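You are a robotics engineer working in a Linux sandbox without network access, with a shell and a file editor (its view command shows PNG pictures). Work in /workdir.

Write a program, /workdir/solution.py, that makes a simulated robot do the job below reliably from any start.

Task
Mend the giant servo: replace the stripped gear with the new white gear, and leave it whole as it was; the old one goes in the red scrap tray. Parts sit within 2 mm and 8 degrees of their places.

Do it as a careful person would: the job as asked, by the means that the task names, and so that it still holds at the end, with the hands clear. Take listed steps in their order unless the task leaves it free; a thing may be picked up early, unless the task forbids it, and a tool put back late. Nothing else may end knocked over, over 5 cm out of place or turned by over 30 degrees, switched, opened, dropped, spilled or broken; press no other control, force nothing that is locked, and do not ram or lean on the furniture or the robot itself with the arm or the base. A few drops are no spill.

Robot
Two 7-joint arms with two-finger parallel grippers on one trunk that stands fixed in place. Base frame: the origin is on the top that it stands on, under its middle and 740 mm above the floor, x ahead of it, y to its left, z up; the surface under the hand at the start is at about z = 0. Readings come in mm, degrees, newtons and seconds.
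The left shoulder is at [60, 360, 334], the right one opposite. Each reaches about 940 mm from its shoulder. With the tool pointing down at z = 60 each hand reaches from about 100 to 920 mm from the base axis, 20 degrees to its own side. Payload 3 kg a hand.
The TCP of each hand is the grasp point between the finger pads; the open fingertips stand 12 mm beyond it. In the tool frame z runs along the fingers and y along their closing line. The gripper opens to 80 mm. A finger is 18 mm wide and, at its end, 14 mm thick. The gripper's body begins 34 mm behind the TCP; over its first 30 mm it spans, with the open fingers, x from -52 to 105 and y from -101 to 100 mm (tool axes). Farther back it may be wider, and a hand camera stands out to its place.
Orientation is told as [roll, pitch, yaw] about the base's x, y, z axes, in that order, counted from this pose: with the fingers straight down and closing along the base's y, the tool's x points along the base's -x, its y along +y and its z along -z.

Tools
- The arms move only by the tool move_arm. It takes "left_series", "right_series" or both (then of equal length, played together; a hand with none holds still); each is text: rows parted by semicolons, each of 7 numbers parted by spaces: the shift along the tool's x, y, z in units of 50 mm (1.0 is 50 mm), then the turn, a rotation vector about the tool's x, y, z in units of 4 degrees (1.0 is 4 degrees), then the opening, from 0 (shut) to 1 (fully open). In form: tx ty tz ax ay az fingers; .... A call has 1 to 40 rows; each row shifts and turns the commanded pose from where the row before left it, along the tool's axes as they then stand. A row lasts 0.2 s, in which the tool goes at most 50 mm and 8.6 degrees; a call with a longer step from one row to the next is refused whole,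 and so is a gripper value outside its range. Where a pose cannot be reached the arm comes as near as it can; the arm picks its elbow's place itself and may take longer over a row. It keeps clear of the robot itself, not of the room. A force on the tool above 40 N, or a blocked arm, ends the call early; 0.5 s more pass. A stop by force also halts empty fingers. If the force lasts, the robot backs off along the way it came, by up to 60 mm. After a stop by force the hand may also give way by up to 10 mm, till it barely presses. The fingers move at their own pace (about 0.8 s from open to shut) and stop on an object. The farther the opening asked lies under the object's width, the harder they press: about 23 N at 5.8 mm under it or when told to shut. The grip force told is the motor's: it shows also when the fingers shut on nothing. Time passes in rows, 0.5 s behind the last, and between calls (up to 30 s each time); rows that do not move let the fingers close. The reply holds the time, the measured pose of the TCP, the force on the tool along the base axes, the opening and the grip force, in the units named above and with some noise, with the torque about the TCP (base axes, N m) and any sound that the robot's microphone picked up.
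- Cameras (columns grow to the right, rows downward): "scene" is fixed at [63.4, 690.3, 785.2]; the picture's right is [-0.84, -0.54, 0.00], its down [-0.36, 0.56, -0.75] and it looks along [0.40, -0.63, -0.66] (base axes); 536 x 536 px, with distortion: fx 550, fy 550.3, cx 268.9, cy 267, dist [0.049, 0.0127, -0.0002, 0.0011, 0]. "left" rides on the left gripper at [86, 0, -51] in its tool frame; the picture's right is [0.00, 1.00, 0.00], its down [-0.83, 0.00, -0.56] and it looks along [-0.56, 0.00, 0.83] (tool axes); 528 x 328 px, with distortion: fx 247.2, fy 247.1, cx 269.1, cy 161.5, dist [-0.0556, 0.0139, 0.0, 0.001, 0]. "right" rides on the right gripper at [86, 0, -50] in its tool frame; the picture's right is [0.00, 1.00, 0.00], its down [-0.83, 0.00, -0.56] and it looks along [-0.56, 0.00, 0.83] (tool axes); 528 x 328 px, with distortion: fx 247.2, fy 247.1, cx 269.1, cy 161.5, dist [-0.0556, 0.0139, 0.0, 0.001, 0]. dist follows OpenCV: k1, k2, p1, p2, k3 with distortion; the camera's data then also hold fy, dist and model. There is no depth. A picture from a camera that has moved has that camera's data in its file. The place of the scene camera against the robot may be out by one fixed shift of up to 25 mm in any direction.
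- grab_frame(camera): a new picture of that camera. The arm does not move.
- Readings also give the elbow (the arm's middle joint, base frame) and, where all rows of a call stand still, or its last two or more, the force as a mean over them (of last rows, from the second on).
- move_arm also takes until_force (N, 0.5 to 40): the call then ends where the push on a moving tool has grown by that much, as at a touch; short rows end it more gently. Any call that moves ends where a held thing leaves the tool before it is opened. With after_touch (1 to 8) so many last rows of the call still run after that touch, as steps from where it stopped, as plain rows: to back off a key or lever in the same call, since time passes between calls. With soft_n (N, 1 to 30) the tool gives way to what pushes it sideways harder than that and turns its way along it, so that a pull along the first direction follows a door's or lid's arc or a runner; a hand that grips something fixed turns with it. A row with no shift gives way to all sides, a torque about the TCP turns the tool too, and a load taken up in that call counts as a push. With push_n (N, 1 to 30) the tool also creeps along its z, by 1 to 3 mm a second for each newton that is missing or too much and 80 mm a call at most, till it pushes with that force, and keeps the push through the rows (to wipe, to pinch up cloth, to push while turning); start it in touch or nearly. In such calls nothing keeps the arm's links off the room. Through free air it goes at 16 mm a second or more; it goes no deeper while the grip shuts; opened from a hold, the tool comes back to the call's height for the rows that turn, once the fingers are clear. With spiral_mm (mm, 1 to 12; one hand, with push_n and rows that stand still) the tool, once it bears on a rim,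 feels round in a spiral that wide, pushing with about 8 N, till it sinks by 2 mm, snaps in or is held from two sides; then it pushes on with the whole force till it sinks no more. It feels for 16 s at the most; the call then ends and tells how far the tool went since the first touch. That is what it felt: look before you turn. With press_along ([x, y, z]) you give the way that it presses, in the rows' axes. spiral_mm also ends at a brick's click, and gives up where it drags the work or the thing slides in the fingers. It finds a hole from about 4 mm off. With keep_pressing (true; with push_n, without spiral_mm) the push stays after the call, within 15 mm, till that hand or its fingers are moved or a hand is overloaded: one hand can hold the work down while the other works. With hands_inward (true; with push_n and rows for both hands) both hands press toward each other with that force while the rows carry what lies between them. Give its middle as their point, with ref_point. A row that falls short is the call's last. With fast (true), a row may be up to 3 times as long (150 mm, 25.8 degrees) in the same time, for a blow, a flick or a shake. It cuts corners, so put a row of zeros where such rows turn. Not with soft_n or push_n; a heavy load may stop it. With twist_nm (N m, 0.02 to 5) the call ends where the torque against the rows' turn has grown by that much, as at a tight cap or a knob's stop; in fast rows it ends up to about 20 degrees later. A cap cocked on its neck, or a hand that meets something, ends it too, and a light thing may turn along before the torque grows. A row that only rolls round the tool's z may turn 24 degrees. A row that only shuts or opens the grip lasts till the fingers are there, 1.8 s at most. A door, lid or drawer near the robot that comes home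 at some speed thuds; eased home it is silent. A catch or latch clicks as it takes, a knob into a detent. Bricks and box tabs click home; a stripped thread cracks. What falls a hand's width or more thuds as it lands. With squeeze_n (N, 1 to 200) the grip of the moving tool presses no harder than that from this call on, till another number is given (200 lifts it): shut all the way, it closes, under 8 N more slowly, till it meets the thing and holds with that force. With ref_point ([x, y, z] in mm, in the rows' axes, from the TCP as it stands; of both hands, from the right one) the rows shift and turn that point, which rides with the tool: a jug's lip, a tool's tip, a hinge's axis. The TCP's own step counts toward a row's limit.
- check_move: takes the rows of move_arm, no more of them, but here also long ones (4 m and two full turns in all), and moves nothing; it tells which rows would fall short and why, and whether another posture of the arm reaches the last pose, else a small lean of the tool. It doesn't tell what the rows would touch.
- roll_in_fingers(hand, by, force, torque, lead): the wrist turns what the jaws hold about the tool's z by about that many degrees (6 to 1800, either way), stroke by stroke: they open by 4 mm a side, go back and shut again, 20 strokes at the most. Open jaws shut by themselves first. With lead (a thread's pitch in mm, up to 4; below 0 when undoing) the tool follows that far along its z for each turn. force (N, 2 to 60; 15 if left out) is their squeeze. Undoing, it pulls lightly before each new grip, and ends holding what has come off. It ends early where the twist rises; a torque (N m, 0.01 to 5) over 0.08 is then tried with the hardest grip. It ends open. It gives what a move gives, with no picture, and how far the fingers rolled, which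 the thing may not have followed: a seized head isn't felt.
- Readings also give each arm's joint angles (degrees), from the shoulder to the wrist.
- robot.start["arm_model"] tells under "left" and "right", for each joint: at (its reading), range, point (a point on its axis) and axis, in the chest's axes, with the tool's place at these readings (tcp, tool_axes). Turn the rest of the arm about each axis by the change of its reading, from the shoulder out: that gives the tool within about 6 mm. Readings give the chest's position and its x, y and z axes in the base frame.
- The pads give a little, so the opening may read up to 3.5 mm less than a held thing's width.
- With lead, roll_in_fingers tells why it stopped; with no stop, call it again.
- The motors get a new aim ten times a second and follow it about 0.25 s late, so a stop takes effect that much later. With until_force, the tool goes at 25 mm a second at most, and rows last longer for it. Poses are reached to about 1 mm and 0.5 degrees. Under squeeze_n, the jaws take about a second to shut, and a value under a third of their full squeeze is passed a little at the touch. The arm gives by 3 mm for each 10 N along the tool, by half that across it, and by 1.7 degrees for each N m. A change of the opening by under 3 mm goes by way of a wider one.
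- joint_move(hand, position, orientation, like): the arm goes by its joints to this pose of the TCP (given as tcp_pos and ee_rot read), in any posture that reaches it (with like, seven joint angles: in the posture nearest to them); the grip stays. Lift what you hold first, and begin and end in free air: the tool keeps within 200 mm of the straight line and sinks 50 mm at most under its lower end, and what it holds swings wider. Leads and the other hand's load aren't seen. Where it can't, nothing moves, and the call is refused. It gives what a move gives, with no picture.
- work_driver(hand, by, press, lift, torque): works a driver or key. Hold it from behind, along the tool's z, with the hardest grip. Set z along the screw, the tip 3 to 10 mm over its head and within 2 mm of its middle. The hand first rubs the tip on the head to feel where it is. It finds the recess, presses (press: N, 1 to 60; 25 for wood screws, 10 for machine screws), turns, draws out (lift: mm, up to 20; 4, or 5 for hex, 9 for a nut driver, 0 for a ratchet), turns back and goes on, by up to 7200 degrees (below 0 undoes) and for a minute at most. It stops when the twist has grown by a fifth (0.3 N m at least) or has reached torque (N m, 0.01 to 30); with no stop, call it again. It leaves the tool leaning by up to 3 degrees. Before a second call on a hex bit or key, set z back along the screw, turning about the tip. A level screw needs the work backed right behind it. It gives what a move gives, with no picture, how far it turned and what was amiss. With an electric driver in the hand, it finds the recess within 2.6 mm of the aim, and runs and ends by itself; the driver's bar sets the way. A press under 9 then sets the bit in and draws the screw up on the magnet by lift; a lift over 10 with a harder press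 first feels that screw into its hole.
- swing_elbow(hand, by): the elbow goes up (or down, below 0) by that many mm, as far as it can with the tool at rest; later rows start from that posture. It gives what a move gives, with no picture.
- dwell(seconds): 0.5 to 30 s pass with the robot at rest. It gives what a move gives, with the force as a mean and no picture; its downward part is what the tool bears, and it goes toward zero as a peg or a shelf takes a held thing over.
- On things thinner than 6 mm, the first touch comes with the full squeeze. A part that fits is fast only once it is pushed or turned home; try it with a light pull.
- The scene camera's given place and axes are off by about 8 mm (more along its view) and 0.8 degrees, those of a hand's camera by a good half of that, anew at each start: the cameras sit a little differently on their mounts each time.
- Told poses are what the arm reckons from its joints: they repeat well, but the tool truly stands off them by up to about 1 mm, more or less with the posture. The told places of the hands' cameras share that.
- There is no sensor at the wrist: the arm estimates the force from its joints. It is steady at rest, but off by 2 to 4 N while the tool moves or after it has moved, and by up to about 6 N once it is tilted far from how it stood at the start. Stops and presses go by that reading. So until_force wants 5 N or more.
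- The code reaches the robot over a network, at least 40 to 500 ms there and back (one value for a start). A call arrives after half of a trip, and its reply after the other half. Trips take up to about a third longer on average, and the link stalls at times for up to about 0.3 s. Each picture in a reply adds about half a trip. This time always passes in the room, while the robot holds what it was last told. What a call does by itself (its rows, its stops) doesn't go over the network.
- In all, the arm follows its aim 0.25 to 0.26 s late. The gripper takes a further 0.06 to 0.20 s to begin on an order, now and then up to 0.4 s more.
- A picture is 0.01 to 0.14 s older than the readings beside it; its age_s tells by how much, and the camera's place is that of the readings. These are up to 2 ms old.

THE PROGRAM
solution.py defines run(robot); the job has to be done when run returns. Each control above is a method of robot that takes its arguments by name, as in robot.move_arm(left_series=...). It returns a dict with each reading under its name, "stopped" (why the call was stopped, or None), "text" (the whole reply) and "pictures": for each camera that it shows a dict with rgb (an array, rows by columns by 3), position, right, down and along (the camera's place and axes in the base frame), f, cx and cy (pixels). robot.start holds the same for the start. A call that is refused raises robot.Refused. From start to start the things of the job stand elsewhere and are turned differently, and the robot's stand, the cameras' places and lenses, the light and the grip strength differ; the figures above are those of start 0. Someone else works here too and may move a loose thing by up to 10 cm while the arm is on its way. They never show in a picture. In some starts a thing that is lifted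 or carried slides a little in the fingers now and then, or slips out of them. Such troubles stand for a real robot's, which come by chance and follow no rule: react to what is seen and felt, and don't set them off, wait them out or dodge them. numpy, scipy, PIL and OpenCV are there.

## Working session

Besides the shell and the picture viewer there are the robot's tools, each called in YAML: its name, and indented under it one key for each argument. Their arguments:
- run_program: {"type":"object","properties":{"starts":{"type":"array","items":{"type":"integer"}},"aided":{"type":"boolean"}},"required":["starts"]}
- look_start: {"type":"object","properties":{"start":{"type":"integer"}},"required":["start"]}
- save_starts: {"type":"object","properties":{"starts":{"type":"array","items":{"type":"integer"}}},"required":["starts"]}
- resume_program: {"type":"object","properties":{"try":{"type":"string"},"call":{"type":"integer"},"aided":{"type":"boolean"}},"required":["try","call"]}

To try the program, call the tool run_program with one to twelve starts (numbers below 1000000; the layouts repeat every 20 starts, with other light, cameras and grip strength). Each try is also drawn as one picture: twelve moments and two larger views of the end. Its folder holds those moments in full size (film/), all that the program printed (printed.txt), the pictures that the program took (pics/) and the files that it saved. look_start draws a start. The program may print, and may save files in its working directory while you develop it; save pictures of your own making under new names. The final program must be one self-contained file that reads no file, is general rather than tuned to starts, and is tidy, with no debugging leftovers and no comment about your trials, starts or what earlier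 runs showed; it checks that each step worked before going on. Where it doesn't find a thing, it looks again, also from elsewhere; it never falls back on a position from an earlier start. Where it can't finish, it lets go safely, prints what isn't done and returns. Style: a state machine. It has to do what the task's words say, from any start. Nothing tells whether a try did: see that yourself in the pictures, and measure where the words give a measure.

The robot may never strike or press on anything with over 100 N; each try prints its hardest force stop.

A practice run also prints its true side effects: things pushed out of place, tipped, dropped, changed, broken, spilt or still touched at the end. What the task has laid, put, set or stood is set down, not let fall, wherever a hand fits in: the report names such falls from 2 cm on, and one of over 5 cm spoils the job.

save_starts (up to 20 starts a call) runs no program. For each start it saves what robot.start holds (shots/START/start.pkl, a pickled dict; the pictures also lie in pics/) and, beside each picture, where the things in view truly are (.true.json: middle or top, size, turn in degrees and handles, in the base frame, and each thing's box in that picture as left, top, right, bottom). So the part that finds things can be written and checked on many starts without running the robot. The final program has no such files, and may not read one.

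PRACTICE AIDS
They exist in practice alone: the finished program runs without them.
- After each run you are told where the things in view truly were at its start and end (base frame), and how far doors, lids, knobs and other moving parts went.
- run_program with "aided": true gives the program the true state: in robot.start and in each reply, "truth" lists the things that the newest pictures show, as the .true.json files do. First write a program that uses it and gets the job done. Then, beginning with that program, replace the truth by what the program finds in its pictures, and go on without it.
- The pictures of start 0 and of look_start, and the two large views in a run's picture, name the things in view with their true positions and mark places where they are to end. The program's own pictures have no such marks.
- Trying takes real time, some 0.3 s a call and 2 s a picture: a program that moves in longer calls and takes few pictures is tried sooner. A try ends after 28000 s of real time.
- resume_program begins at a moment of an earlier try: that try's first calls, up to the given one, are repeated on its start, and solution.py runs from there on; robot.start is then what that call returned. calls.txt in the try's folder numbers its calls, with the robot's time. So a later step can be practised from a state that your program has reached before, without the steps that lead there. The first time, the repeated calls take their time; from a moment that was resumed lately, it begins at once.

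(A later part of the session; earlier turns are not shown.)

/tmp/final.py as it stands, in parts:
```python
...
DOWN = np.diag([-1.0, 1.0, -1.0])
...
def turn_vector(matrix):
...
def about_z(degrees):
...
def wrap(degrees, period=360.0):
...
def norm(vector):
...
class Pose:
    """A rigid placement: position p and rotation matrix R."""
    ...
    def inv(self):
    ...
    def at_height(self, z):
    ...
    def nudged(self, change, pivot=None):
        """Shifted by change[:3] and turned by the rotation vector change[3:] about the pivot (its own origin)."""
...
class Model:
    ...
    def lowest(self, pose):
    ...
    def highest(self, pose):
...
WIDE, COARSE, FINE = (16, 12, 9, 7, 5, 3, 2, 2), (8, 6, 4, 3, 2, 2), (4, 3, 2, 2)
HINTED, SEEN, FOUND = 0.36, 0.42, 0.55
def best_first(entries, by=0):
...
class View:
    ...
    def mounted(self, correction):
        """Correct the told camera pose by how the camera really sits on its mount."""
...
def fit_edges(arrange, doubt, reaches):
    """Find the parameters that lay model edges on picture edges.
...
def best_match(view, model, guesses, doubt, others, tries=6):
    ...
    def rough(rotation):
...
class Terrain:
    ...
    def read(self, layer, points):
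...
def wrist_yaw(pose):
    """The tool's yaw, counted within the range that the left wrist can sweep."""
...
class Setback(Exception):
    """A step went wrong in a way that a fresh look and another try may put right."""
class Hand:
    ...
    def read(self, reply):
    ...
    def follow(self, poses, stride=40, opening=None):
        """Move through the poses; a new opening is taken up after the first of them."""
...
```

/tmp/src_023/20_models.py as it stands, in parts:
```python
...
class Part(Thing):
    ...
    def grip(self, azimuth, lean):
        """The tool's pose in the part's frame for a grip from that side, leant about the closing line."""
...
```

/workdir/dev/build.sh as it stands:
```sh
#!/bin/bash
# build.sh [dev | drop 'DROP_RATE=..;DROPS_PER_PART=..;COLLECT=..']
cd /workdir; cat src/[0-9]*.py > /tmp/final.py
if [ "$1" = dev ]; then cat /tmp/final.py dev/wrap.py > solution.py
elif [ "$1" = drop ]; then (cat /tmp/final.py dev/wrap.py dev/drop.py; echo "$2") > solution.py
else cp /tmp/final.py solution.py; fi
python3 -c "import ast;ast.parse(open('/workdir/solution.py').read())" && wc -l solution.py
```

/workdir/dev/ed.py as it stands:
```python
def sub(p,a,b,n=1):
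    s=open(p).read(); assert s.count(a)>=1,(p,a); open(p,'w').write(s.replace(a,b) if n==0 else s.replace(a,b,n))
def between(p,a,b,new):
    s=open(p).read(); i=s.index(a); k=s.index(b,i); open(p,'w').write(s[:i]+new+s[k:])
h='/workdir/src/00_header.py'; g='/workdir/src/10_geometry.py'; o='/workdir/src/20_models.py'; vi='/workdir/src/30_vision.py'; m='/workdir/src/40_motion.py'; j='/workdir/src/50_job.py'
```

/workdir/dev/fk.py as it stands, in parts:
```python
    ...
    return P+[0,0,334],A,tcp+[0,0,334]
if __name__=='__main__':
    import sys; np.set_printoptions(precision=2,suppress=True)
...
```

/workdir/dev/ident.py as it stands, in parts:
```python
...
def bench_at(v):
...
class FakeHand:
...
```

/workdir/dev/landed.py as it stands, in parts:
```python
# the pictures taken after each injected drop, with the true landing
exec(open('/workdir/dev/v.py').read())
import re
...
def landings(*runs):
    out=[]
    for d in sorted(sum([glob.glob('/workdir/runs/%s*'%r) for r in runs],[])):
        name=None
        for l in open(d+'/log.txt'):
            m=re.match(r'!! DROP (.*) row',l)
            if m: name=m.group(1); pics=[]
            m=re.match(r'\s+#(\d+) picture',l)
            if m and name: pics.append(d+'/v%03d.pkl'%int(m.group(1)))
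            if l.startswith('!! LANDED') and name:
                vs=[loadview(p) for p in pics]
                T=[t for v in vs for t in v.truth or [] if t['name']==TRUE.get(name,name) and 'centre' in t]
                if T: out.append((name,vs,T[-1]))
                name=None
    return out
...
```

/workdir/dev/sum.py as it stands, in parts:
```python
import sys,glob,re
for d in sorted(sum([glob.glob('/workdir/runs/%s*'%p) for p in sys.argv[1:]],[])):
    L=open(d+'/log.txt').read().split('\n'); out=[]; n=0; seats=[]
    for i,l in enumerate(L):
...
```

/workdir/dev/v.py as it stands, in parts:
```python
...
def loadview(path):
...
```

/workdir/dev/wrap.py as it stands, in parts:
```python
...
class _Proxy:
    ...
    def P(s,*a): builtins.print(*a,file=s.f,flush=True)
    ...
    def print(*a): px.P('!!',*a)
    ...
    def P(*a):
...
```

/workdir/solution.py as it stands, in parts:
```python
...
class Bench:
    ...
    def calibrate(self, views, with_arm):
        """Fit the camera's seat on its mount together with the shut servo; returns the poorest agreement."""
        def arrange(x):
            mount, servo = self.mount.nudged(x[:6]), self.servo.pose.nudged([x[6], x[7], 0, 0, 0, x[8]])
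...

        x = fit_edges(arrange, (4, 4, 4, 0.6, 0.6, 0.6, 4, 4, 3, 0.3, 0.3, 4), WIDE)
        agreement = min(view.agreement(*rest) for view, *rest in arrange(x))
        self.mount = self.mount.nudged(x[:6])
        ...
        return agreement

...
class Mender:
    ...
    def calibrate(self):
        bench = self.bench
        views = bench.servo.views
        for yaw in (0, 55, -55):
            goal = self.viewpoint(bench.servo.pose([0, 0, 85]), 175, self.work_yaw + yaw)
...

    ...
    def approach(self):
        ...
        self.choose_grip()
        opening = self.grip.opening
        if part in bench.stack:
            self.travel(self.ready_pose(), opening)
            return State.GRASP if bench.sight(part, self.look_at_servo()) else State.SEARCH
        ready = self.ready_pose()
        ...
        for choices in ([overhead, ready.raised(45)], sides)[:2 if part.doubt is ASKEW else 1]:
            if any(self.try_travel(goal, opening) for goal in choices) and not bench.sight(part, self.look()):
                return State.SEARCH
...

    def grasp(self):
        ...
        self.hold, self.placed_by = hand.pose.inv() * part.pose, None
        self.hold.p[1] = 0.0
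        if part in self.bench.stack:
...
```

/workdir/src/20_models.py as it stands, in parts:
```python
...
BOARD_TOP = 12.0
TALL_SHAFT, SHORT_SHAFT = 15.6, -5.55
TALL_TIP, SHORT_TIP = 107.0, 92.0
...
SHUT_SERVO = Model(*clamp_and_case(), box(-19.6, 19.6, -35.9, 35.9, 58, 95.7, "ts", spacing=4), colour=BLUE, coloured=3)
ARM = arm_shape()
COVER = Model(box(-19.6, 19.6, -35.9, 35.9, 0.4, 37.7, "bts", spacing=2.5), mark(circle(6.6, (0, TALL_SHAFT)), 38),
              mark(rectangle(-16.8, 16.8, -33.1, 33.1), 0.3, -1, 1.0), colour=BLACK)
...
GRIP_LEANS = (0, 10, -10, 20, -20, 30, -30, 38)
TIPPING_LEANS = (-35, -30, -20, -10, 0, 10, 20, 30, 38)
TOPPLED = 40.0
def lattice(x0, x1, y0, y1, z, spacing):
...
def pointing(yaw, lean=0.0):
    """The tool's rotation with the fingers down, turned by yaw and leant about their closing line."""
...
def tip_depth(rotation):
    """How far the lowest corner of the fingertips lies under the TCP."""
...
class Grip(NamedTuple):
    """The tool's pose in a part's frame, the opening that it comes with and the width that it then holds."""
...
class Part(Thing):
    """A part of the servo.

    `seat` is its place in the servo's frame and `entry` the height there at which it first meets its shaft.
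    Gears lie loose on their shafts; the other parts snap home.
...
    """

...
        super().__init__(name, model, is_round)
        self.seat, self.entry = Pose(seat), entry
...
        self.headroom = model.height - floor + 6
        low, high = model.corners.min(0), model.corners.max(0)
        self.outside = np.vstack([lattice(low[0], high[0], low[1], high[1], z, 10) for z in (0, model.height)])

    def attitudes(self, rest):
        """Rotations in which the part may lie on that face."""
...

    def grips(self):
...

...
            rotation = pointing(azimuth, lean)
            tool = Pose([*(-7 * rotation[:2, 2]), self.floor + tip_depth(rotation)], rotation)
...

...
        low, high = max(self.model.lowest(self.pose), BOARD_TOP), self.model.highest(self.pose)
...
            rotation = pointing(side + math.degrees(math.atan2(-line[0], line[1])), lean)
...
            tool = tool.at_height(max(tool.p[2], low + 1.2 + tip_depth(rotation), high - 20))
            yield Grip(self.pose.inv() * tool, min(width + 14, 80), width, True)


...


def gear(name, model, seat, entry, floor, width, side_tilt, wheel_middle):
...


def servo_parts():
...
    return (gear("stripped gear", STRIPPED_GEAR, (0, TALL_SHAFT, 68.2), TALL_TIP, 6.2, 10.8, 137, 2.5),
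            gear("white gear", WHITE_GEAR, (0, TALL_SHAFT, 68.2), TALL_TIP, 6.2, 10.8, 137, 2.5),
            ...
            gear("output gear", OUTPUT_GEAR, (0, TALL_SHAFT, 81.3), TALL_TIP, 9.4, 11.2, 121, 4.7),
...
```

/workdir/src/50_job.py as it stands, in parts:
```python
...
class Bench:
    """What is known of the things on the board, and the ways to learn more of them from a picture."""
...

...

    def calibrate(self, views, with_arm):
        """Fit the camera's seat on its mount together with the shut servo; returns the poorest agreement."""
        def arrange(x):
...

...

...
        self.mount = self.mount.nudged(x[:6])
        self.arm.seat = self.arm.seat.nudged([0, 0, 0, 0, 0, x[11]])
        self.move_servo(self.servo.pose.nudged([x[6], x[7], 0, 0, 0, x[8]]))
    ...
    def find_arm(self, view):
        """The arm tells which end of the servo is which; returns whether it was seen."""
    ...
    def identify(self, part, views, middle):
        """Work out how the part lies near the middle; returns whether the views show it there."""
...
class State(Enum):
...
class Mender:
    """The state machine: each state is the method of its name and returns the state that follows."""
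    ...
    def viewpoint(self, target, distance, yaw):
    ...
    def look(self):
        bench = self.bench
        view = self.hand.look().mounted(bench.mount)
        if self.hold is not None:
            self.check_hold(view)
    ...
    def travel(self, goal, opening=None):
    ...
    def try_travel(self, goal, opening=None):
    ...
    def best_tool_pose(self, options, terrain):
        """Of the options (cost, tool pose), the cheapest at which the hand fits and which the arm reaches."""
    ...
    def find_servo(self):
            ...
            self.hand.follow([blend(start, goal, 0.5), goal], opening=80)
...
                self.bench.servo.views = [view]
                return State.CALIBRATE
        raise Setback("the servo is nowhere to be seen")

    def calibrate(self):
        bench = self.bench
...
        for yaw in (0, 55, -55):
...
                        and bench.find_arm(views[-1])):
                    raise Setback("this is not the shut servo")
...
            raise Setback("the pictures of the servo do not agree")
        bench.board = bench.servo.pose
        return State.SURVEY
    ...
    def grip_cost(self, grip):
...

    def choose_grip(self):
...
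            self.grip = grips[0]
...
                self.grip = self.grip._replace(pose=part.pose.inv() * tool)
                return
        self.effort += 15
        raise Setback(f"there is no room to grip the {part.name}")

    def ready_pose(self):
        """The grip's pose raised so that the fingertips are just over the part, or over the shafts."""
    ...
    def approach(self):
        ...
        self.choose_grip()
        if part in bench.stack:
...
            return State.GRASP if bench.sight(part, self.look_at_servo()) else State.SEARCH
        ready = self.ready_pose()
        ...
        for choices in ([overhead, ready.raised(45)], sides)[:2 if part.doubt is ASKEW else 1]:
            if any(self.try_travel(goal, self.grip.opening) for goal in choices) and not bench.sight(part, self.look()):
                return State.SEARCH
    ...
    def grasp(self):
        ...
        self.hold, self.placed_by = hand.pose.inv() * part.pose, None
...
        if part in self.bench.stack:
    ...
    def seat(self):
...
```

View /tmp/m.png

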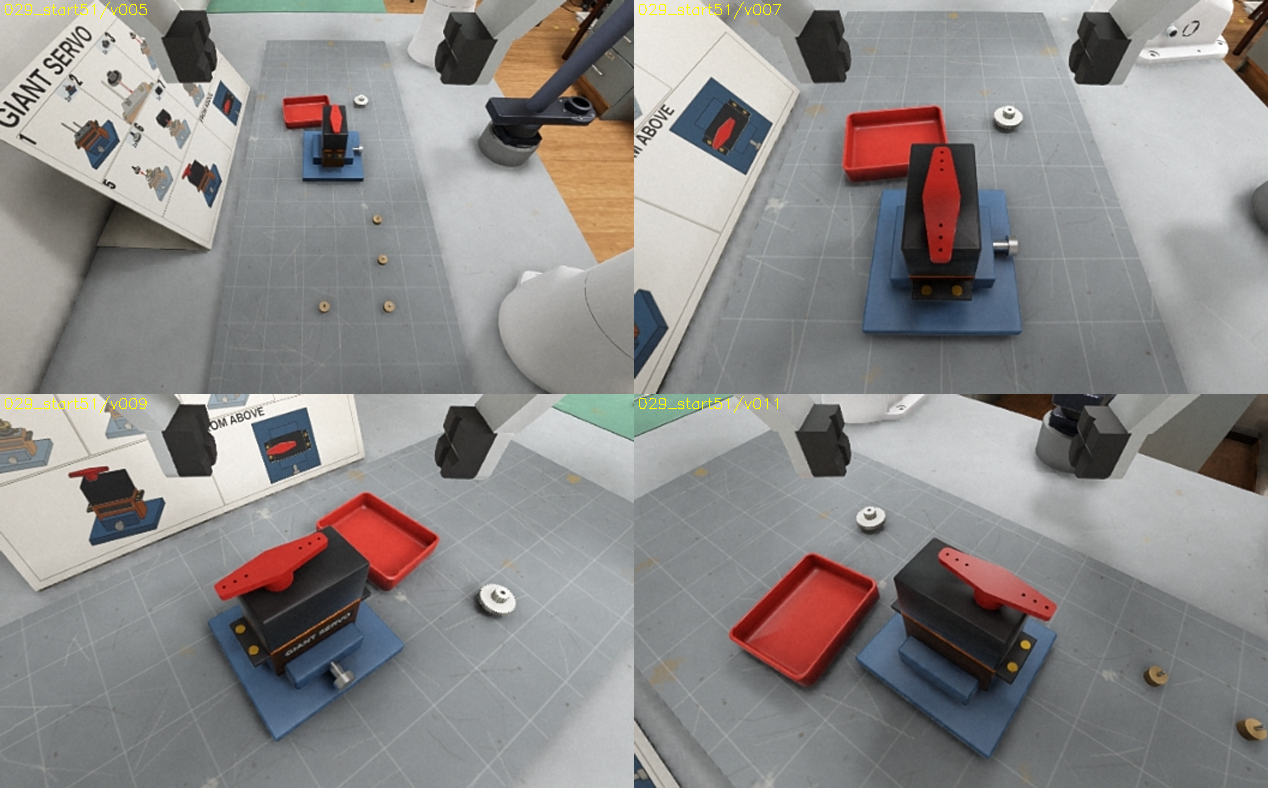

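```bash
cd /workdir && python3 - <<'E'
exec(open('/workdir/dev/ed.py').read())
# ---- calibration from several first guesses
between(j,'''        x = fit_edges(arrange, (4, 4, 4, 0.6''','''        self.mount = self.mount.nudged(x[:6])
''','''        def fitted(shift):
            guess = np.r_[shift @ views[1].told.R, 0, 0, 0, shift[:2], 0, 0, 0, 0]
            x = guess + fit_edges(lambda y: arrange(guess + y), (4, 4, 4, 0.6, 0.6, 0.6, 4, 4, 3, 0.3, 0.3, 4), WIDE)
            return min(view.agreement(*rest) for view, *rest in arrange(x)), x

        span = 7 if len(views) > 2 else 0  # a level shift of the camera shows only once the hand has turned
        agreement, x = best_first(map(fitted, lattice(-span, span, -span, span, 0, 7)))[0]
''')
sub(j,'''    def calibrate(self, views, with_arm):''','''    def find_shut_servo(self, view, places, yaws):
        """Search the picture for the servo at these places and turns; returns whether it was found."""
        guesses = [(about_z(yaw), places) for yaw in yaws]
        self.servo.pose, agreement = best_match(view, SHUT_SERVO, guesses, (5, 5, 0.01, 0.01, 0.01, 6), [])
        return agreement > 0.3

    def calibrate(self, views, with_arm):''')
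between(j,'''            view = self.hand.look()
            places = lattice(150, 650''','''        raise Setback("the servo is nowhere to be seen")''','''            view = self.hand.look().mounted(self.bench.mount)
            if self.bench.find_shut_servo(view, lattice(150, 650, -500, 500, BOARD_TOP, 5), range(-90, 90, 10)):
                self.bench.servo.views = [view]
                return State.CALIBRATE
''')
between(j,'''        views = bench.servo.views
        for yaw in (0, 55, -55):''','''        bench.board = bench.servo.pose''','''        views, rough = bench.servo.views, bench.servo.pose
        for yaw in (0, 55, -55):
            self.hand.follow([self.viewpoint(bench.servo.pose([0, 0, 85]), 175, self.work_yaw + yaw)], opening=80)
            views.append(self.hand.look().mounted(bench.mount))
            if yaw == 0:
                places, yaws = rough(lattice(-20, 20, -20, 20, 0, 2)), rough.yaw + np.arange(-6, 7, 3)
                if not (bench.find_shut_servo(views[-1], places, yaws) and bench.calibrate(views, False) > SEEN
                        and bench.find_arm(views[-1])):
                    raise Setback("this is not the shut servo")
        if bench.calibrate(views, True) < SEEN:
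            raise Setback("the pictures of the servo do not agree")
''')
# ---- several sets of grips
between(o,'''    `seat` is its place''','''    def attitudes(self, rest):''','''    `seat` is its place in the servo's frame and `entry` the height there at which it first meets its shaft.
    Gears lie loose on their shafts; the other parts snap home.
    Upright, it is gripped in one of the `ways`, each given as (azimuths, width), with the fingertips down to `floor`.
    `rests` are the turns after which it lies still when it has toppled. It is then gripped at the ends of one of its
    `axles`, lines through its own axis given as (directions, height, length), and tipped back about it.
    """

    def __init__(self, name, model, seat, entry, floor, ways, rests, axles, is_round=False):
        super().__init__(name, model, is_round)
        self.seat, self.entry = Pose(seat), entry
        self.floor, self.ways, self.rests, self.axles = floor, ways, [(0, 0, 0), *rests], axles
        self.headroom = model.height - floor + 6
        low, high = model.corners.min(0), model.corners.max(0)
        self.outside = np.vstack([lattice(low[0], high[0], low[1], high[1], z, 10) for z in (0, model.height)])

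''')
between(o,'''    def grips(self):''','''def servo_parts():''','''    def grips(self):
        """Lists of grips, each of one width, in the order in which to try them."""
        if self.pose.tilt < TOPPLED:
            return [list(self.upright_grips(*way)) for way in self.ways]
        return [list(self.tipping_grips(*axle)) for axle in self.axles]

    def upright_grips(self, azimuths, width):
        opening = min(width + (13 if self.is_round else 17.5), 80)
        for azimuth, lean in product(azimuths, GRIP_LEANS):
            rotation = pointing(azimuth, lean)
            tool = Pose([*(-7 * rotation[:2, 2]), self.floor + tip_depth(rotation)], rotation)
            yield Grip(tool, opening, width, False)

    def tipping_grips(self, directions, height, width):
        """Grips along the most level of the directions, unless the axle is steep or lies flat on the ground."""
        low, high = max(self.model.lowest(self.pose), BOARD_TOP), self.model.highest(self.pose)
        middle, lines = self.pose([0, 0, height]), np.asarray(directions) @ self.pose.R.T
        slopes = np.abs(lines[:, 2])
        usable = (slopes < min(slopes.min() + 0.08, 0.35)) & (middle[2] > low + 4.5)
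        for line, side, lean in product(lines[usable], (0, 180), TIPPING_LEANS):
            rotation = pointing(side + math.degrees(math.atan2(-line[0], line[1])), lean)
            tool = Pose(middle - 6 * rotation[:, 2], rotation)
            tool = tool.at_height(max(tool.p[2], low + 1.2 + tip_depth(rotation), high - 20))
            yield Grip(self.pose.inv() * tool, min(width + 14, 80), width, True)


def all_round(step):
    return [about_z(azimuth)[:, 1] for azimuth in range(0, 180, step)]


def gear(name, model, seat, entry, floor, width, side_tilt, wheel_middle):
    return Part(name, model, seat, entry, floor, ways=[(range(-180, 180, 15), width)], is_round=True,
                rests=[(0, 90, 0), (0, side_tilt, 0), (0, 180, 0)], axles=[(all_round(6), wheel_middle, 29)])


''')
between(o,'''def servo_parts():''','''    return (gear("stripped''','''def servo_parts():
    across, along, upward = np.eye(3)
''')
s=open(o).read(); i=s.index('            Part("gear cover"')
open(o,'w').write(s[:i]+'''            Part("gear cover", COVER, (0, 0, 57.8), TALL_TIP, 14.0, ways=[((-90, 90), 39.6), ((0, 180), 72)],
                 rests=[(0, 90, 0), (0, 180, 0), (90, 0, 0)],
                 axles=[([along], 19, 72), ([across], 19, 39.6), ([upward], 19, 37.5)]),
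            Part("servo arm", ARM, (0, TALL_SHAFT, 98.2), TALL_TIP, 2.0, ways=[((-90, 90), 17.4), ((0, 180), 63)],
                 rests=[(0, 90, 0), (0, 180, 0)],
                 axles=[([along], 12, 63), ([upward], 7, 14), (all_round(30), -1.5, 17.4)]))
''')
between(j,'''    def choose_grip(self):''','''    def ready_pose(self):''','''    def choose_grip(self):
        part, terrain = self.part, self.bench.terrain(self.part)
        for grips in filter(None, part.grips()):
            self.grip = grips[0]
            tool = self.best_tool_pose([(self.grip_cost(grip), part.pose * grip.pose) for grip in grips], terrain)
            if tool is not None:
                self.grip = self.grip._replace(pose=part.pose.inv() * tool)
                return
        self.effort += 15
        raise Setback(f"there is no room to grip the {part.name}")

''')
sub(j,'''        opening = self.grip.opening
        if part in bench.stack:
            self.travel(self.ready_pose(), opening)''','''        if part in bench.stack:
            self.travel(self.ready_pose(), self.grip.opening)''')
sub(j,'self.try_travel(goal, opening) for goal in choices','self.try_travel(goal, self.grip.opening) for goal in choices')
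sub(j,'''        self.travel(self.ready_pose(), opening)
''','''        self.travel(self.ready_pose(), self.grip.opening)
''')
sub(j,'self.hold.p[1] = 0.0','self.hold.p[1] -= self.hold(part.model.centre)[1]')
E
cat > dev/calib.py <<'E'
# offline stress test of the calibration with random mount errors
exec(open('/workdir/dev/v.py').read())
import re
from multiprocessing import Pool
def job(a):
    d,seed=a; rng=np.random.default_rng(seed); L=open(d+'/log.txt').read()
    ns=[int(x) for x in re.findall(r'#(\d+) picture',L[:L.index('== survey')])][-4:]
    last=loadview(sorted(glob.glob(d+'/v*.pkl'))[10]); true=Pose(*last.state['mount']); S=Pose(*last.state['board'])
    err=Pose().nudged(np.r_[rng.normal(0,SIG,3),rng.normal(0,SIG/8,3)])
    vs=[loadview(d+'/v%03d.pkl'%n) for n in ns]
    for v in vs: v.told=v.camera=v.told*true*err.inv()
    b=Bench(); t=time.time()
    if not b.find_shut_servo(vs[0],lattice(150,650,-500,500,BOARD_TOP,5),range(-90,90,10)): return d,err.p,'not found',0,0
    r=b.servo.pose
    if not b.find_shut_servo(vs[1],r(lattice(-20,20,-20,20,0,2)),r.yaw+np.arange(-6,7,3)): return d,err.p,'not refound',0,0
    a1=b.calibrate(vs[:2],False)
    if not b.find_arm(vs[1].mounted(b.mount)): return d,err.p,'no arm',a1,0
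    a2=b.calibrate(vs,True)
    return d,err.p,norm(b.servo.pose.p-S.p)+abs(wrap(b.servo.pose.yaw-S.yaw)),a1,a2,time.time()-t
if __name__=='__main__':
    SIG=float(sys.argv[1]); runs=sorted(sum([glob.glob('/workdir/runs/%s*'%p) for p in sys.argv[2:]],[])); cv2.setNumThreads(1)
    with Pool(4) as P: R=P.map(job,[(d,100*k+i) for i,d in enumerate(runs) for k in range(3)])
    ok=[r for r in R if not isinstance(r[2],str) and r[2]<0.4]
    print(len(ok),'of',len(R),'a1 min %.2f a2 min %.2f err max %.2f time %.1f'%(min(r[3] for r in ok),min(r[4] for r in ok),max(r[2] for r in ok),max(r[5] for r in ok)))
    for r in R:
        if isinstance(r[2],str) or r[2]>=0.4 or min(r[3:5])<0.5: print(r[0][-11:],*r[1:5])
E
nproc; OMP_NUM_THREADS=1 OPENBLAS_NUM_THREADS=1 timeout 550 python3 dev/calib.py 5 023 027 029
```

```text
2
45 of 45 a1 min 0.69 a2 min 0.60 err max 0.23 time 5.5
```

```bash
cd /workdir && python3 - <<'E'
exec(open('/workdir/dev/ed.py').read())
sub(j,'''        self.servo.pose, agreement = best_match(view, SHUT_SERVO, guesses, (5, 5, 0.01, 0.01, 0.01, 6), [])
        return agreement > 0.3
''','''        pose, agreement = best_match(view, SHUT_SERVO, guesses, (5, 5, 0.01, 0.01, 0.01, 6), [])
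        if agreement > SEEN:
            self.servo.pose = pose
        return agreement > SEEN
''')
between(j,'''                places, yaws = rough(''','''                    raise Setback("this is not the shut servo")''','''                bench.find_shut_servo(views[-1], rough(lattice(-20, 20, -20, 20, 0, 2)), rough.yaw + np.arange(-6, 7, 3))
                if bench.calibrate(views, False) < SEEN or not bench.find_arm(views[-1]):
''')
sub('/workdir/dev/calib.py',"if not b.find_shut_servo(vs[1],r(lattice(-20,20,-20,20,0,2)),r.yaw+np.arange(-6,7,3)): return d,err.p,'not refound',0,0","b.find_shut_servo(vs[1],r(lattice(-20,20,-20,20,0,2)),r.yaw+np.arange(-6,7,3))")
sub('/workdir/dev/calib.py','Pool(4)','Pool(2)')
E
cat > /tmp/t7.py <<'E'
__name__='x'
import sys; sys.argv=['x','999']
exec(open('/workdir/dev/ident.py').read())
for run,ns,rel in (('027_start44',(30,33,36),(10,99,7)),('028_start44',(30,33,36),(-10,101,9)),('029_start46',(30,33,36),(44,-95,7)),('028_start46',(95,98,101),(38,-174,9))):
    vs=[loadview('/workdir/runs/%s/v%03d.pkl'%(run,n)) for n in ns]; b=bench_at(vs[0]); part=b.arm
    ok=b.identify(part,vs,b.board(rel))
    M=Mender.__new__(Mender); M.bench=b; M.part=part; M.hand=FakeHand(); M.hand.pose=vs[0].tool; M.hand.opening=80; M.hold=None; M.destination=State.PARK; M.effort=0
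    try:
        M.choose_grip(); tool=part.pose*M.grip.pose
        res='yaw %.0f lean %.0f z %.1f w %.0f'%(wrist_yaw(tool),turn_vector(DOWN@about_z(-tool.yaw)@tool.R)[1],tool.p[2],M.grip.width)
    except Setback as e: res=str(e)
    print(run,ok,round(part.pose.tilt),round(part.pose.yaw),round(part.model.lowest(part.pose),1),res)
E
python3 /tmp/t7.py; OMP_NUM_THREADS=1 OPENBLAS_NUM_THREADS=1 timeout 450 python3 dev/calib.py 7 023 027 029
```

```text
027_start44 True 180 1 12.0 yaw -119 lean -35 z 32.6 w 17
028_start44 True 90 -162 12.4 yaw -72 lean -0 z 27.3 w 14
029_start46 True 0 97 11.8 yaw -263 lean 0 z 25.8 w 63
028_start46 True 91 92 12.4 yaw -88 lean -10 z 27.3 w 63
40 of 45 a1 min 0.37 a2 min 0.60 err max 0.29 time 2.7
023_start27 [ -5.53 -14.24   4.22] 6.70490086737877 0.3277870245989312 0.19165914954932203
023_start27 [ 13.5   -4.25 -14.5 ] 7.000355875832535 0.3416154819063461 0.1920778748345323
023_start34 [-4.56 -1.22 11.65] 0.05405856143856961 0.371332380880071 0.6583120351197144
023_start34 [ 6.58  1.17 15.71] 0.21388435820172164 0.4059714009105487 0.6570119454399643
023_start36 [  7.37  12.44 -17.87] 11.167645268315223 0.27107371260336216 0.17909841394646722
029_start51 [-2.79 -9.85  8.5 ] no arm 0.2641883987360412 0
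029_start53 [ 12.79 -21.55   6.71] 14.802473272203981 0.3367568587990777 0.1952690810112459
029_start54 [  4.87  -6.86 -11.01] 0.24791332096316 0.4593961373585709 0.643813958766969
```

```bash
cd /workdir && python3 - <<'E'
exec(open('/workdir/dev/ed.py').read())
between(j,'    def calibrate(self, views, with_arm):','''        self.mount = self.mount.nudged(x[:6])
''','''    def calibrate(self, views, all_round):
        """Fit the camera's seat on its mount together with the shut servo; returns the poorest agreement.

        Views from one side tell an error along the line of sight; a level one takes views from all round.
        """
        def arrange(x):
            mount, servo = self.mount.nudged(x[:6]), self.servo.pose.nudged([x[6], x[7], 0, 0, 0, x[8]])
            arm = servo * self.arm.seat.nudged([x[9], x[10], 0, 0, 0, x[11]])
            sights = [(view.mounted(mount), SHUT_SERVO, servo, [(ARM, arm)] * all_round) for view in views]
            return sights + [(view, ARM, arm, []) for view in views] * all_round

        def fitted(guess):
            x = guess + fit_edges(lambda y: arrange(guess + y), (4, 4, 4, 0.6, 0.6, 0.6, 4, 4, 3, 0.3, 0.3, 4), WIDE)
            return min(view.agreement(*rest) for view, *rest in arrange(x)), x

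        if all_round:
            shifts = lattice(-7, 7, -7, 7, 0, 7)
            guesses = [np.r_[shift @ views[1].told.R, 0, 0, 0, shift[:2], 0, 0, 0, 0] for shift in shifts]
        else:
            guesses = [np.r_[0, 0, depth, np.zeros(9)] for depth in (-12, -6, 0, 6, 12)]
        agreement, x = best_first(map(fitted, guesses))[0]
''')
sub(j,'def calibrate(self, views, all_round):','def calibrate(self, views, from_all_sides):')
s=open(j).read().replace('* all_round','* from_all_sides').replace('if all_round:','if from_all_sides:').replace('a level one takes views from all round','a level one takes views from all sides'); open(j,'w').write(s)
sub(j,'bench.calibrate(views, False) < SEEN or not bench.find_arm(views[-1])','bench.calibrate(views, False) < HINTED or not bench.find_arm(views[-1].mounted(bench.mount))')
E
OMP_NUM_THREADS=1 OPENBLAS_NUM_THREADS=1 timeout 550 python3 dev/calib.py 7 023 027 029; grep -h "^   mount" runs/*/log.txt | awk -F'[][]' '{print $2}' | sort -u | python3 -c "
import sys,numpy as np
a=np.array([l.split() for l in sys.stdin],float); print(len(a),a.std(0).round(1),abs(a).max(0))"
```

```text
41 of 45 a1 min 0.38 a2 min 0.60 err max 0.29 time 2.9
023_start27 [ -5.53 -14.24   4.22] 7.040812545340161 0.7187497529456027 0.19245577394304061
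023_start33 [ 14.29 -17.89   2.93] 7.601107105818872 0.7475103928691437 0.20768256558721102
023_start36 [  7.37  12.44 -17.87] 0.09347673082282174 0.38408730698120197 0.6785818723373833
027_start42 [20.47  0.36 14.09] 14.043637583897358 0.7310482893951853 0.21299964455986475
029_start51 [-2.79 -9.85  8.5 ] 0.03610452536944752 0.41394565516547993 0.6916551961062715
029_start53 [ 12.79 -21.55   6.71] 15.018870534413514 0.7493478009965876 0.18992710108142474
37 [2.6 2.7 5.3] [ 7.23  8.11 11.21]
```

```bash
cd /workdir && python3 - <<'E'
exec(open('/workdir/dev/ed.py').read())
sub(j,'''                if bench.calibrate(views, False) < HINTED or not bench.find_arm(views[-1].mounted(bench.mount)):
''','''                bench.calibrate(views, False)
                if not bench.find_arm(views[-1].mounted(bench.mount)):
''')
E
dev/build.sh drop 'DROP_RATE=0.45;LIFT_RATE=0.12;DROPS=3;WEIGHT={"servo arm":0} if _seed>=50 else {}'
```

```text
1646 solution.py
```

run_program:
  starts: [46,44,55,56,57,58]
  aided: true

```text
start 46: the program ran to its end; ended at 389 s after 273 calls; force stops 0; side effects: none; picture: runs/030_start46/film.png
truly, at the start (base frame, mm): white gear middle [237.0, -120.0, 27.0], turned -90.0 degrees; gear cover middle [307.0, 40.0, 89.0], turned -90.0 degrees; red servo arm middle [307.0, 56.0, 117.0], turned -90.0 degrees; red scrap tray top [222.0, -211.0, 16.0], turned 62.0 degrees; servo leaflet middle [600.0, 37.0, 133.0], turned -90.0 degrees; clamped giant servo middle [307.0, 40.0, 66.0], turned -90.0 degrees
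truly, at the end (base frame, mm): gear cover middle [307.0, 40.0, 89.0], turned -90.0 degrees; red servo arm middle [307.0, 56.0, 117.0], turned 90.0 degrees; stripped gear middle [221.0, -211.0, 23.0], turned -91.0 degrees; red scrap tray top [222.0, -211.0, 16.0], turned 62.0 degrees; clamped giant servo middle [307.0, 40.0, 66.0], turned -90.0 degrees; servo project board middle [307.0, 40.0, 14.0], turned -90.0 degrees; servo leaflet middle [600.0, 37.0, 133.0], turned -90.0 degrees; red scrap tray middle [222.0, -211.0, 23.0], turned 62.0 degrees; white signal plug middle [337.0, -742.0, 5.0], turned -90.0 degrees

start 44: the program ran to its end; ended at 1037 s after 581 calls; force stops 0; side effects: none; picture: runs/030_start44/film.png
truly, at the start (base frame, mm): white gear middle [287.0, -120.0, 27.0], turned -90.0 degrees; gear cover middle [357.0, 40.0, 89.0], turned -90.0 degrees; red servo arm middle [357.0, 56.0, 117.0], turned -90.0 degrees; red scrap tray top [366.0, -77.0, 16.0], turned -1.0 degrees; servo leaflet middle [643.0, 21.0, 133.0], turned -89.0 degrees; red scrap tray middle [366.0, -77.0, 23.0], turned -1.0 degrees; clamped giant servo middle [357.0, 40.0, 66.0], turned -90.0 degrees; servo project board middle [357.0, 40.0, 14.0], turned -90.0 degrees
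truly, at the end (base frame, mm): black gear middle [357.0, 34.0, 80.0], turned -90.0 degrees; white gear middle [357.0, 55.0, 87.0], turned -90.0 degrees; brass gear middle [357.0, 34.0, 93.0], turned -96.0 degrees; output gear middle [382.0, -93.0, 26.0], turned -157.0 degrees; gear cover middle [356.0, -221.0, 31.0], turned -90.0 degrees; red servo arm middle [395.0, 220.0, 19.0], turned -90.0 degrees; stripped gear middle [361.0, -76.0, 23.0], turned -115.0 degrees; red scrap tray top [366.0, -79.0, 16.0], turned -2.0 degrees; red scrap tray middle [366.0, -79.0, 23.0], turned -2.0 degrees; clamped giant servo middle [357.0, 40.0, 66.0], turned -90.0 degrees; servo project board middle [357.0, 40.0, 14.0], turned -90.0 degrees; servo leaflet middle [643.0, 21.0, 133.0], turned -89.0 degrees; white signal plug middle [387.0, -742.0, 5.0], turned -90.0 degrees

start 55: the program ran to its end; ended at 720 s after 340 calls; force stops 0; side effects: none; picture: runs/030_start55/film.png
truly, at the start (base frame, mm): white gear middle [237.0, -70.0, 27.0], turned -90.0 degrees; gear cover middle [307.0, 90.0, 89.0], turned -90.0 degrees; red servo arm middle [307.0, 106.0, 117.0], turned -90.0 degrees; red scrap tray top [231.0, -160.0, 16.0], turned 178.0 degrees; servo leaflet middle [589.0, 90.0, 133.0], turned -90.0 degrees; clamped giant servo middle [307.0, 90.0, 66.0], turned -90.0 degrees
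truly, at the end (base frame, mm): black gear middle [306.0, 84.0, 80.0], turned -90.0 degrees; white gear middle [237.0, -70.0, 27.0], turned -90.0 degrees; brass gear middle [306.0, 84.0, 93.0], turned -90.0 degrees; output gear middle [306.0, 106.0, 106.0], turned -90.0 degrees; gear cover middle [329.0, -150.0, 31.0], turned 155.0 degrees; red servo arm middle [358.0, -96.0, 19.0], turned -103.0 degrees; stripped gear middle [306.0, 106.0, 87.0], turned -90.0 degrees; red scrap tray top [231.0, -160.0, 16.0], turned 178.0 degrees; red scrap tray middle [231.0, -160.0, 23.0], turned 178.0 degrees; clamped giant servo middle [307.0, 90.0, 66.0], turned -90.0 degrees; servo project board middle [307.0, 90.0, 14.0], turned -90.0 degrees; servo leaflet middle [589.0, 90.0, 133.0], turned -90.0 degrees; white signal plug middle [337.0, -692.0, 5.0], turned -90.0 degrees

start 56: the program ran to its end; ended at 1006 s after 578 calls; force stops 0; side effects: none; picture: runs/030_start56/film.png
truly, at the start (base frame, mm): white gear middle [287.0, -120.0, 27.0], turned -90.0 degrees; gear cover middle [357.0, 40.0, 89.0], turned -90.0 degrees; red servo arm middle [357.0, 56.0, 117.0], turned -90.0 degrees; red scrap tray top [244.0, -204.0, 16.0], turned -162.0 degrees; servo leaflet middle [642.0, 58.0, 133.0], turned -92.0 degrees; clamped giant servo middle [357.0, 40.0, 66.0], turned -90.0 degrees; servo project board middle [357.0, 40.0, 14.0], turned -90.0 degrees; red scrap tray middle [244.0, -204.0, 23.0], turned -162.0 degrees
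truly, at the end (base frame, mm): black gear middle [357.0, 34.0, 80.0], turned -90.0 degrees; white gear middle [287.0, -120.0, 27.0], turned -90.0 degrees; brass gear middle [257.0, -60.0, 20.0], turned -90.0 degrees; output gear middle [358.0, -240.0, 25.0], turned 92.0 degrees; gear cover middle [397.0, 221.0, 31.0], turned -90.0 degrees; red servo arm middle [377.0, -140.0, 19.0], turned -90.0 degrees; stripped gear middle [417.0, 399.0, 19.0], turned 70.0 degrees; red scrap tray top [244.0, -204.0, 16.0], turned -162.0 degrees; clamped giant servo middle [357.0, 40.0, 66.0], turned -90.0 degrees; white signal plug middle [387.0, -742.0, 5.0], turned -90.0 degrees; servo project board middle [357.0, 40.0, 14.0], turned -90.0 degrees; servo leaflet middle [642.0, 58.0, 133.0], turned -92.0 degrees

start 57: the program ran to its end; ended at 931 s after 431 calls; force stops 2, the hardest at 40 N; side effects: none; picture: runs/030_start57/film.png
truly, at the start (base frame, mm): white gear middle [287.0, -20.0, 27.0], turned -90.0 degrees; gear cover middle [357.0, 140.0, 89.0], turned -90.0 degrees; red servo arm middle [357.0, 156.0, 117.0], turned -90.0 degrees; red scrap tray top [260.0, -114.0, 16.0], turned 41.0 degrees; servo leaflet middle [639.0, 140.0, 133.0], turned -90.0 degrees; clamped giant servo middle [357.0, 140.0, 66.0], turned -90.0 degrees; servo project board middle [357.0, 140.0, 14.0], turned -90.0 degrees; red scrap tray middle [260.0, -114.0, 23.0], turned 41.0 degrees
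truly, at the end (base frame, mm): black gear middle [356.0, 134.0, 80.0], turned -90.0 degrees; white gear middle [287.0, -20.0, 27.0], turned -90.0 degrees; brass gear middle [356.0, 134.0, 93.0], turned -90.0 degrees; output gear middle [532.0, 67.0, 10.0], turned -115.0 degrees; gear cover middle [416.0, 320.0, 31.0], turned -90.0 degrees; red servo arm middle [377.0, -40.0, 19.0], turned -90.0 degrees; stripped gear middle [356.0, 156.0, 87.0], turned -90.0 degrees; red scrap tray top [260.0, -114.0, 16.0], turned 41.0 degrees; clamped giant servo middle [357.0, 140.0, 66.0], turned -90.0 degrees; servo project board middle [357.0, 140.0, 14.0], turned -90.0 degrees; servo leaflet middle [654.0, 140.0, 133.0], turned -90.0 degrees; red scrap tray middle [260.0, -114.0, 23.0], turned 41.0 degrees; white signal plug middle [387.0, -642.0, 5.0], turned -90.0 degrees

start 58: the program ran to its end; ended at 593 s after 331 calls; force stops 0; side effects: none; picture: runs/030_start58/film.png
truly, at the start (base frame, mm): white gear middle [287.0, -120.0, 27.0], turned -90.0 degrees; gear cover middle [357.0, 40.0, 89.0], turned -90.0 degrees; red servo arm middle [357.0, 56.0, 117.0], turned -90.0 degrees; red scrap tray top [197.0, -134.0, 16.0], turned 23.0 degrees; servo leaflet middle [645.0, 47.0, 133.0], turned -89.0 degrees; clamped giant servo middle [357.0, 40.0, 66.0], turned -90.0 degrees; servo project board middle [357.0, 40.0, 14.0], turned -90.0 degrees
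truly, at the end (base frame, mm): gear cover middle [357.0, 41.0, 89.0], turned -89.0 degrees; red servo arm middle [356.0, 56.0, 117.0], turned -90.0 degrees; stripped gear middle [197.0, -134.0, 23.0], turned -98.0 degrees; red scrap tray top [197.0, -134.0, 16.0], turned 23.0 degrees; clamped giant servo middle [357.0, 41.0, 66.0], turned -90.0 degrees; servo project board middle [357.0, 40.0, 14.0], turned -90.0 degrees; servo leaflet middle [645.0, 47.0, 133.0], turned -89.0 degrees; red scrap tray middle [197.0, -134.0, 23.0], turned 23.0 degrees; white signal plug middle [387.0, -742.0, 5.0], turned -90.0 degrees
```

```bash
cd /workdir && python3 dev/sum.py 030; python3 dev/fin.py 030
```

```text
030_start44 t1037 | elbow<521 q3<140 resets 5; #22 DROP servo arm row 2 carry; #23 PARK: servo arm has left fingers; #36 LANDED [ 10 112   7] tilt 180 seen 180; #46 tip servo; #63 LIES [ -17 -223    7] tilt 180 seen 178; #75 tip servo; #78 servo arm has shifted in fingers; #104 LIES [ 40 196   9] tilt 90 seen 74; #115 tip servo; #135 LIES [ 80 164   7] tilt 0 seen 0; #163 DROP gear cover row 1 carry; #164 PARK: gear cover has left fingers; #186 LANDED [   4 -118   32] tilt 165 seen 165; #196 tip gear; #214 LIES [  -1 -306   37] tilt 90 seen 89; #226 tip gear; #243 LIES [   0 -290   19] tilt 0 seen 0; #269 DROP output gear row 0 carry; #270 PARK: output gear has left fingers; #283 LANDED [-1 16 94] tilt 0 seen 0; #322 LIFT: a move was stopped; #335 LIES [ 0 16 75] tilt 0 seen 0; #348 stripped gear has shifted in fingers; #409 SEAT: a move was stopped; #434 LIES [  25 -133   14] tilt 121 seen 122; #434 APPROACH: there is no room to grip output gear; #510 LIES [  25 -133   14] tilt 121 seen 122; #512 APPROACH: there is no room to grip output gear; #546 LIES [  25 -133   14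] tilt 121 seen 114; #546 APPROACH: there is no room to grip output gear; #580 LIES [  25 -133   14] tilt 121 seen 122; #580 APPROACH: there is no room to grip output gear; #581 not done: output gear is not in its place; #581 not done: gear cover is not in its place; #581 not done: servo arm is not in its place
030_start46 t389 | elbow<423 q3<41 resets 1; #22 DROP servo arm row 2 carry; #23 PARK: servo arm has left fingers; #36 LANDED [  7  -9 103] tilt 3 seen 4; #77 DROP output gear row 2 lift; #78 LIFT: output gear has left fingers; #91 LANDED [ 1 14 94] tilt 0 seen 0; #176 DROP brass gear row 2 carry; #177 SEAT: brass gear has left fingers; #192 LANDED [ -14 -133    8] tilt 0 seen 0; #273 servo is mended
030_start55 t720 | elbow<413 q3<46 resets 2; #37 DROP gear cover row 2 carry; #38 PARK: gear cover has left fingers; #51 LANDED [  10 -169   19] tilt 180 seen 179; #63 tip gear; #80 LIES [  42 -348   20] tilt 90 seen 88; #92 tip gear; #109 LIES [  42 -351   20] tilt 90 seen 88; #121 gear cover has shifted in fingers; #121 tip gear; #140 LIES [  42 -351   20] tilt 90 seen 88; #152 tip gear; #169 LIES [  42 -371   20] tilt 90 seen 88; #181 tip gear; #198 LIES [  43 -372   20] tilt 90 seen 88; #210 tip gear; #227 LIES [  42 -372   20] tilt 90 seen 88; #239 tip gear; #256 LIES [  42 -372   20] tilt 90 seen 88; #268 tip gear; #285 LIES [  42 -352   20] tilt 90 seen 88; #305 LIES [  28 -268   20] tilt 90 seen 88; #313 GRASP: fingers missed gear cover; #326 LIES [  23 -240   19] tilt 180 seen 180; #326 APPROACH: there is no room to grip gear cover; #339 LIES [  23 -240   19] tilt 180 seen 180; #340 not done: stripped gear is not in scrap tray; #340 not done: white gear is not in its place; #340 not done: gear cover is not in its place; #340 not done: servo arm is not in its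 place
030_start56 t1006 | elbow<543 q3<141 resets 13; #51 DROP output gear row 1 carry; #52 PARK: output gear has left fingers; #65 LANDED [ 11 -86  13] tilt 0 seen 154; #65 APPROACH: there is no room to grip output gear; #99 LIES [ 11 -86  13] tilt 0 seen 153; #99 APPROACH: there is no room to grip output gear; #156 LIES [ 11 -86  13] tilt 0 seen 0; #199 DROP stripped gear row 2 carry; #200 SCRAP: stripped gear has left fingers; #213 LANDED [ -48 -108    9] tilt 137 seen 136; #224 stripped gear has shifted in fingers; #224 tip stripped; #241 LIES [ 58 368   9] tilt 137 seen 136; #251 tip stripped; #270 LIES [ 80 270   7] tilt 180 seen 179; #281 tip stripped; #300 LIES [ 59 360   7] tilt 180 seen 179; #310 tip stripped; #329 LIES [ 80 282   7] tilt 180 seen 179; #339 tip stripped; #358 LIES [ 60 360   7] tilt 180 seen 179; #368 tip stripped; #387 LIES [ 80 277   7] tilt 180 seen 179; #397 tip stripped; #416 LIES [ 58 364   7] tilt 180 seen 179; #426 tip stripped; #445 LIES [ 82 283   7] tilt 180 seen 179; #455 tip stripped; #474 LIES [ 60 359   7] tilt 180 seen 179; #485 tip stripped; #504 LIES [ 80 281   7] tilt 180 seen 179; #514 tip stripped; #533 LIES [ 60 357   7] tilt 180 seen 178; #543 tip stripped; #562 LIES [ 78 283   7] tilt 180 seen 179; #572 tip stripped; #578 not done: stripped gear is not in scrap tray; #578 not done: white gear is not in its place; #578 not done: brass gear is not in its place
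030_start57 t931 | elbow<412 q3<53 resets 2; #37 DROP gear cover row 1 carry; #38 PARK: gear cover has left fingers; #51 LANDED [78 99 19] tilt 180 seen 180; #61 gear cover has shifted in fingers; #61 tip gear; #78 LIES [  40 -262   19] tilt 180 seen 180; #88 tip gear; #105 LIES [  20 -349   20] tilt 90 seen 88; #115 tip gear; #132 LIES [ 82 163  19] tilt 0 seen 0; #160 DROP output gear row 1 carry; #161 PARK: output gear has left fingers; #270 LANDED [176 -73  -2] tilt 121 seen 0; #270 SEARCH: a move was stopped; #309 LIES [176 -73  -2] tilt 121 seen 0; #309 SEARCH: a move was stopped; #331 LIES [176 -73  -2] tilt 121 seen 153; #331 APPROACH: there is no room to grip output gear; #374 LIES [176 -73  -2] tilt 121 seen 148; #374 APPROACH: there is no room to grip output gear; #396 LIES [176 -73  -2] tilt 121 seen 156; #396 APPROACH: there is no room to grip output gear; #430 LIES [176 -73  -2] tilt 121 seen 155; #430 APPROACH: there is no room to grip output gear; #431 not done: stripped gear is not in scrap tray; #431 not done: white gear is not in its place; #431 not done: output gear is not in its place; #431 not done: gear cover is not in its place; #431 not done: servo arm is not in its place
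030_start58 t593 | elbow<467 q3<136 resets 1; #36 DROP gear cover row 2 carry; #37 PARK: gear cover has left fingers; #53 LANDED [  8 227  19] tilt 180 seen 179; #64 tip gear; #67 gear cover has shifted in fingers; #81 LIES [  -1 -292   20] tilt 90 seen 91; #91 tip gear; #109 LIES [ -21 -284   19] tilt 0 seen 0; #137 DROP output gear row 3 carry; #138 PARK: output gear has left fingers; #151 LANDED [  -1 -143   13] tilt 0 seen 0; #233 DROP brass gear row 2 carry; #234 SEAT: brass gear has left fingers; #247 LANDED [ -31 -176    8] tilt 0 seen 0; #331 servo is mended
start44 whi(+0.1 +15.0 z80 y0 t0) bra(+0.0 -6.2 z85 y-6 t0) out(+80.1 -221.2 z12 y37 t0)
start46 whi(+1.0 +14.7 z80 y-1 t0) bra(+0.8 -6.5 z85 y-30 t0) out(+0.9 +14.6 z93 y-2 t0)
start55 - - -
start56 - bra(-100.6 -99.7 z12 y0 t0) out(+0.3 -280.1 z12 y182 t0)
start57 - - -
start58 whi(+0.5 +14.2 z80 y2 t0) bra(+0.2 -6.8 z85 y4 t0) out(+0.2 +15.0 z93 y-13 t0)
```

```bash
cd /workdir; grep -n -B3 "STOP.*" runs/030_start57/log.txt | grep -v "ag:\|picture" | grep -A0 -B2 "40 N\|exceed\|blocked\|leant" | cut -c1-260 | tail -12; grep -n "^   #2\(6[5-9]\|70\)\|^   #30[5-9]" runs/030_start57/log.txt | cut -c1-300; grep -n "left the tool" -B1 -A1 runs/030_start44/log.txt | cut -c1-250
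```

```text
350:   #265 picture
352:   #267 t543.8 l 12r   [533.2, 69.6, 97.2] [0.0, -0.1, -34.7] F [0.4, 1.0, -0.2] op 79.9 gf 0.0 ey244 q-5  
353:   #268 picture
354:   #270 t548.3 l 16r   [537.9, 70.5, 100.8] [0.4, 0.0, -89.4] F [-0.7, 0.0, 1.3] op 79.9 gf 0.0 ey250 q-3 STOP stopped in row 16 (left hand): the force on the tool passed  
392:   #306 t632.0 l 19r   [544.9, 92.9, 120.5] [-0.1, 0.1, -34.8] F [1.0, 0.1, 0.2] op 79.9 gf 0.1 ey259 q-6  
393:   #307 picture
394:   #309 t636.5 l 16r   [549.5, 94.9, 122.0] [0.2, -0.1, -89.5] F [0.3, -0.2, 0.7] op 79.9 gf 0.1 ey263 q-4 STOP stopped in row 16 (left hand): the force on the tool passed  
478-== lift stripped gear t534 cpu117
479:   #322 t536.4 l 7r   [356.3, 55.3, 150.3] [0.0, -0.1, -90.0] F [-1.4, 1.3, -0.2] op 0.0 gf 26.7 ey304 q17 STOP stopped in row 7 (left hand): the held thing left the tool;  
480-   -> stripped gear at [356.9  55.5  80.2] yaw 0.3 tilt 0.0 | true [357.0, 56.0] z80.0 yaw -10.0 tilt 0 hold [-0.22  0.   18.31] servo [357.05  39.92] 0.34
--
619-== seat output gear t645 cpu127
620:   #409 t648.1 l 12r   [388.5, -35.0, 133.4] [0.2, -0.2, -89.8] F [-0.8, 1.7, -0.6] op 0.0 gf 26.6 ey253 q13 STOP stopped in row 9 (left hand): the held thing left the tool;  
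621-   -> output gear at [ 437.8 -180.3   34.6] yaw 0.1 tilt 0.2 | true [382.0, -93.0] z2.0 yaw -67.0 tilt 121 hold [-0.04 -0.5  21.38] servo [357.    40.16] 0.4
```

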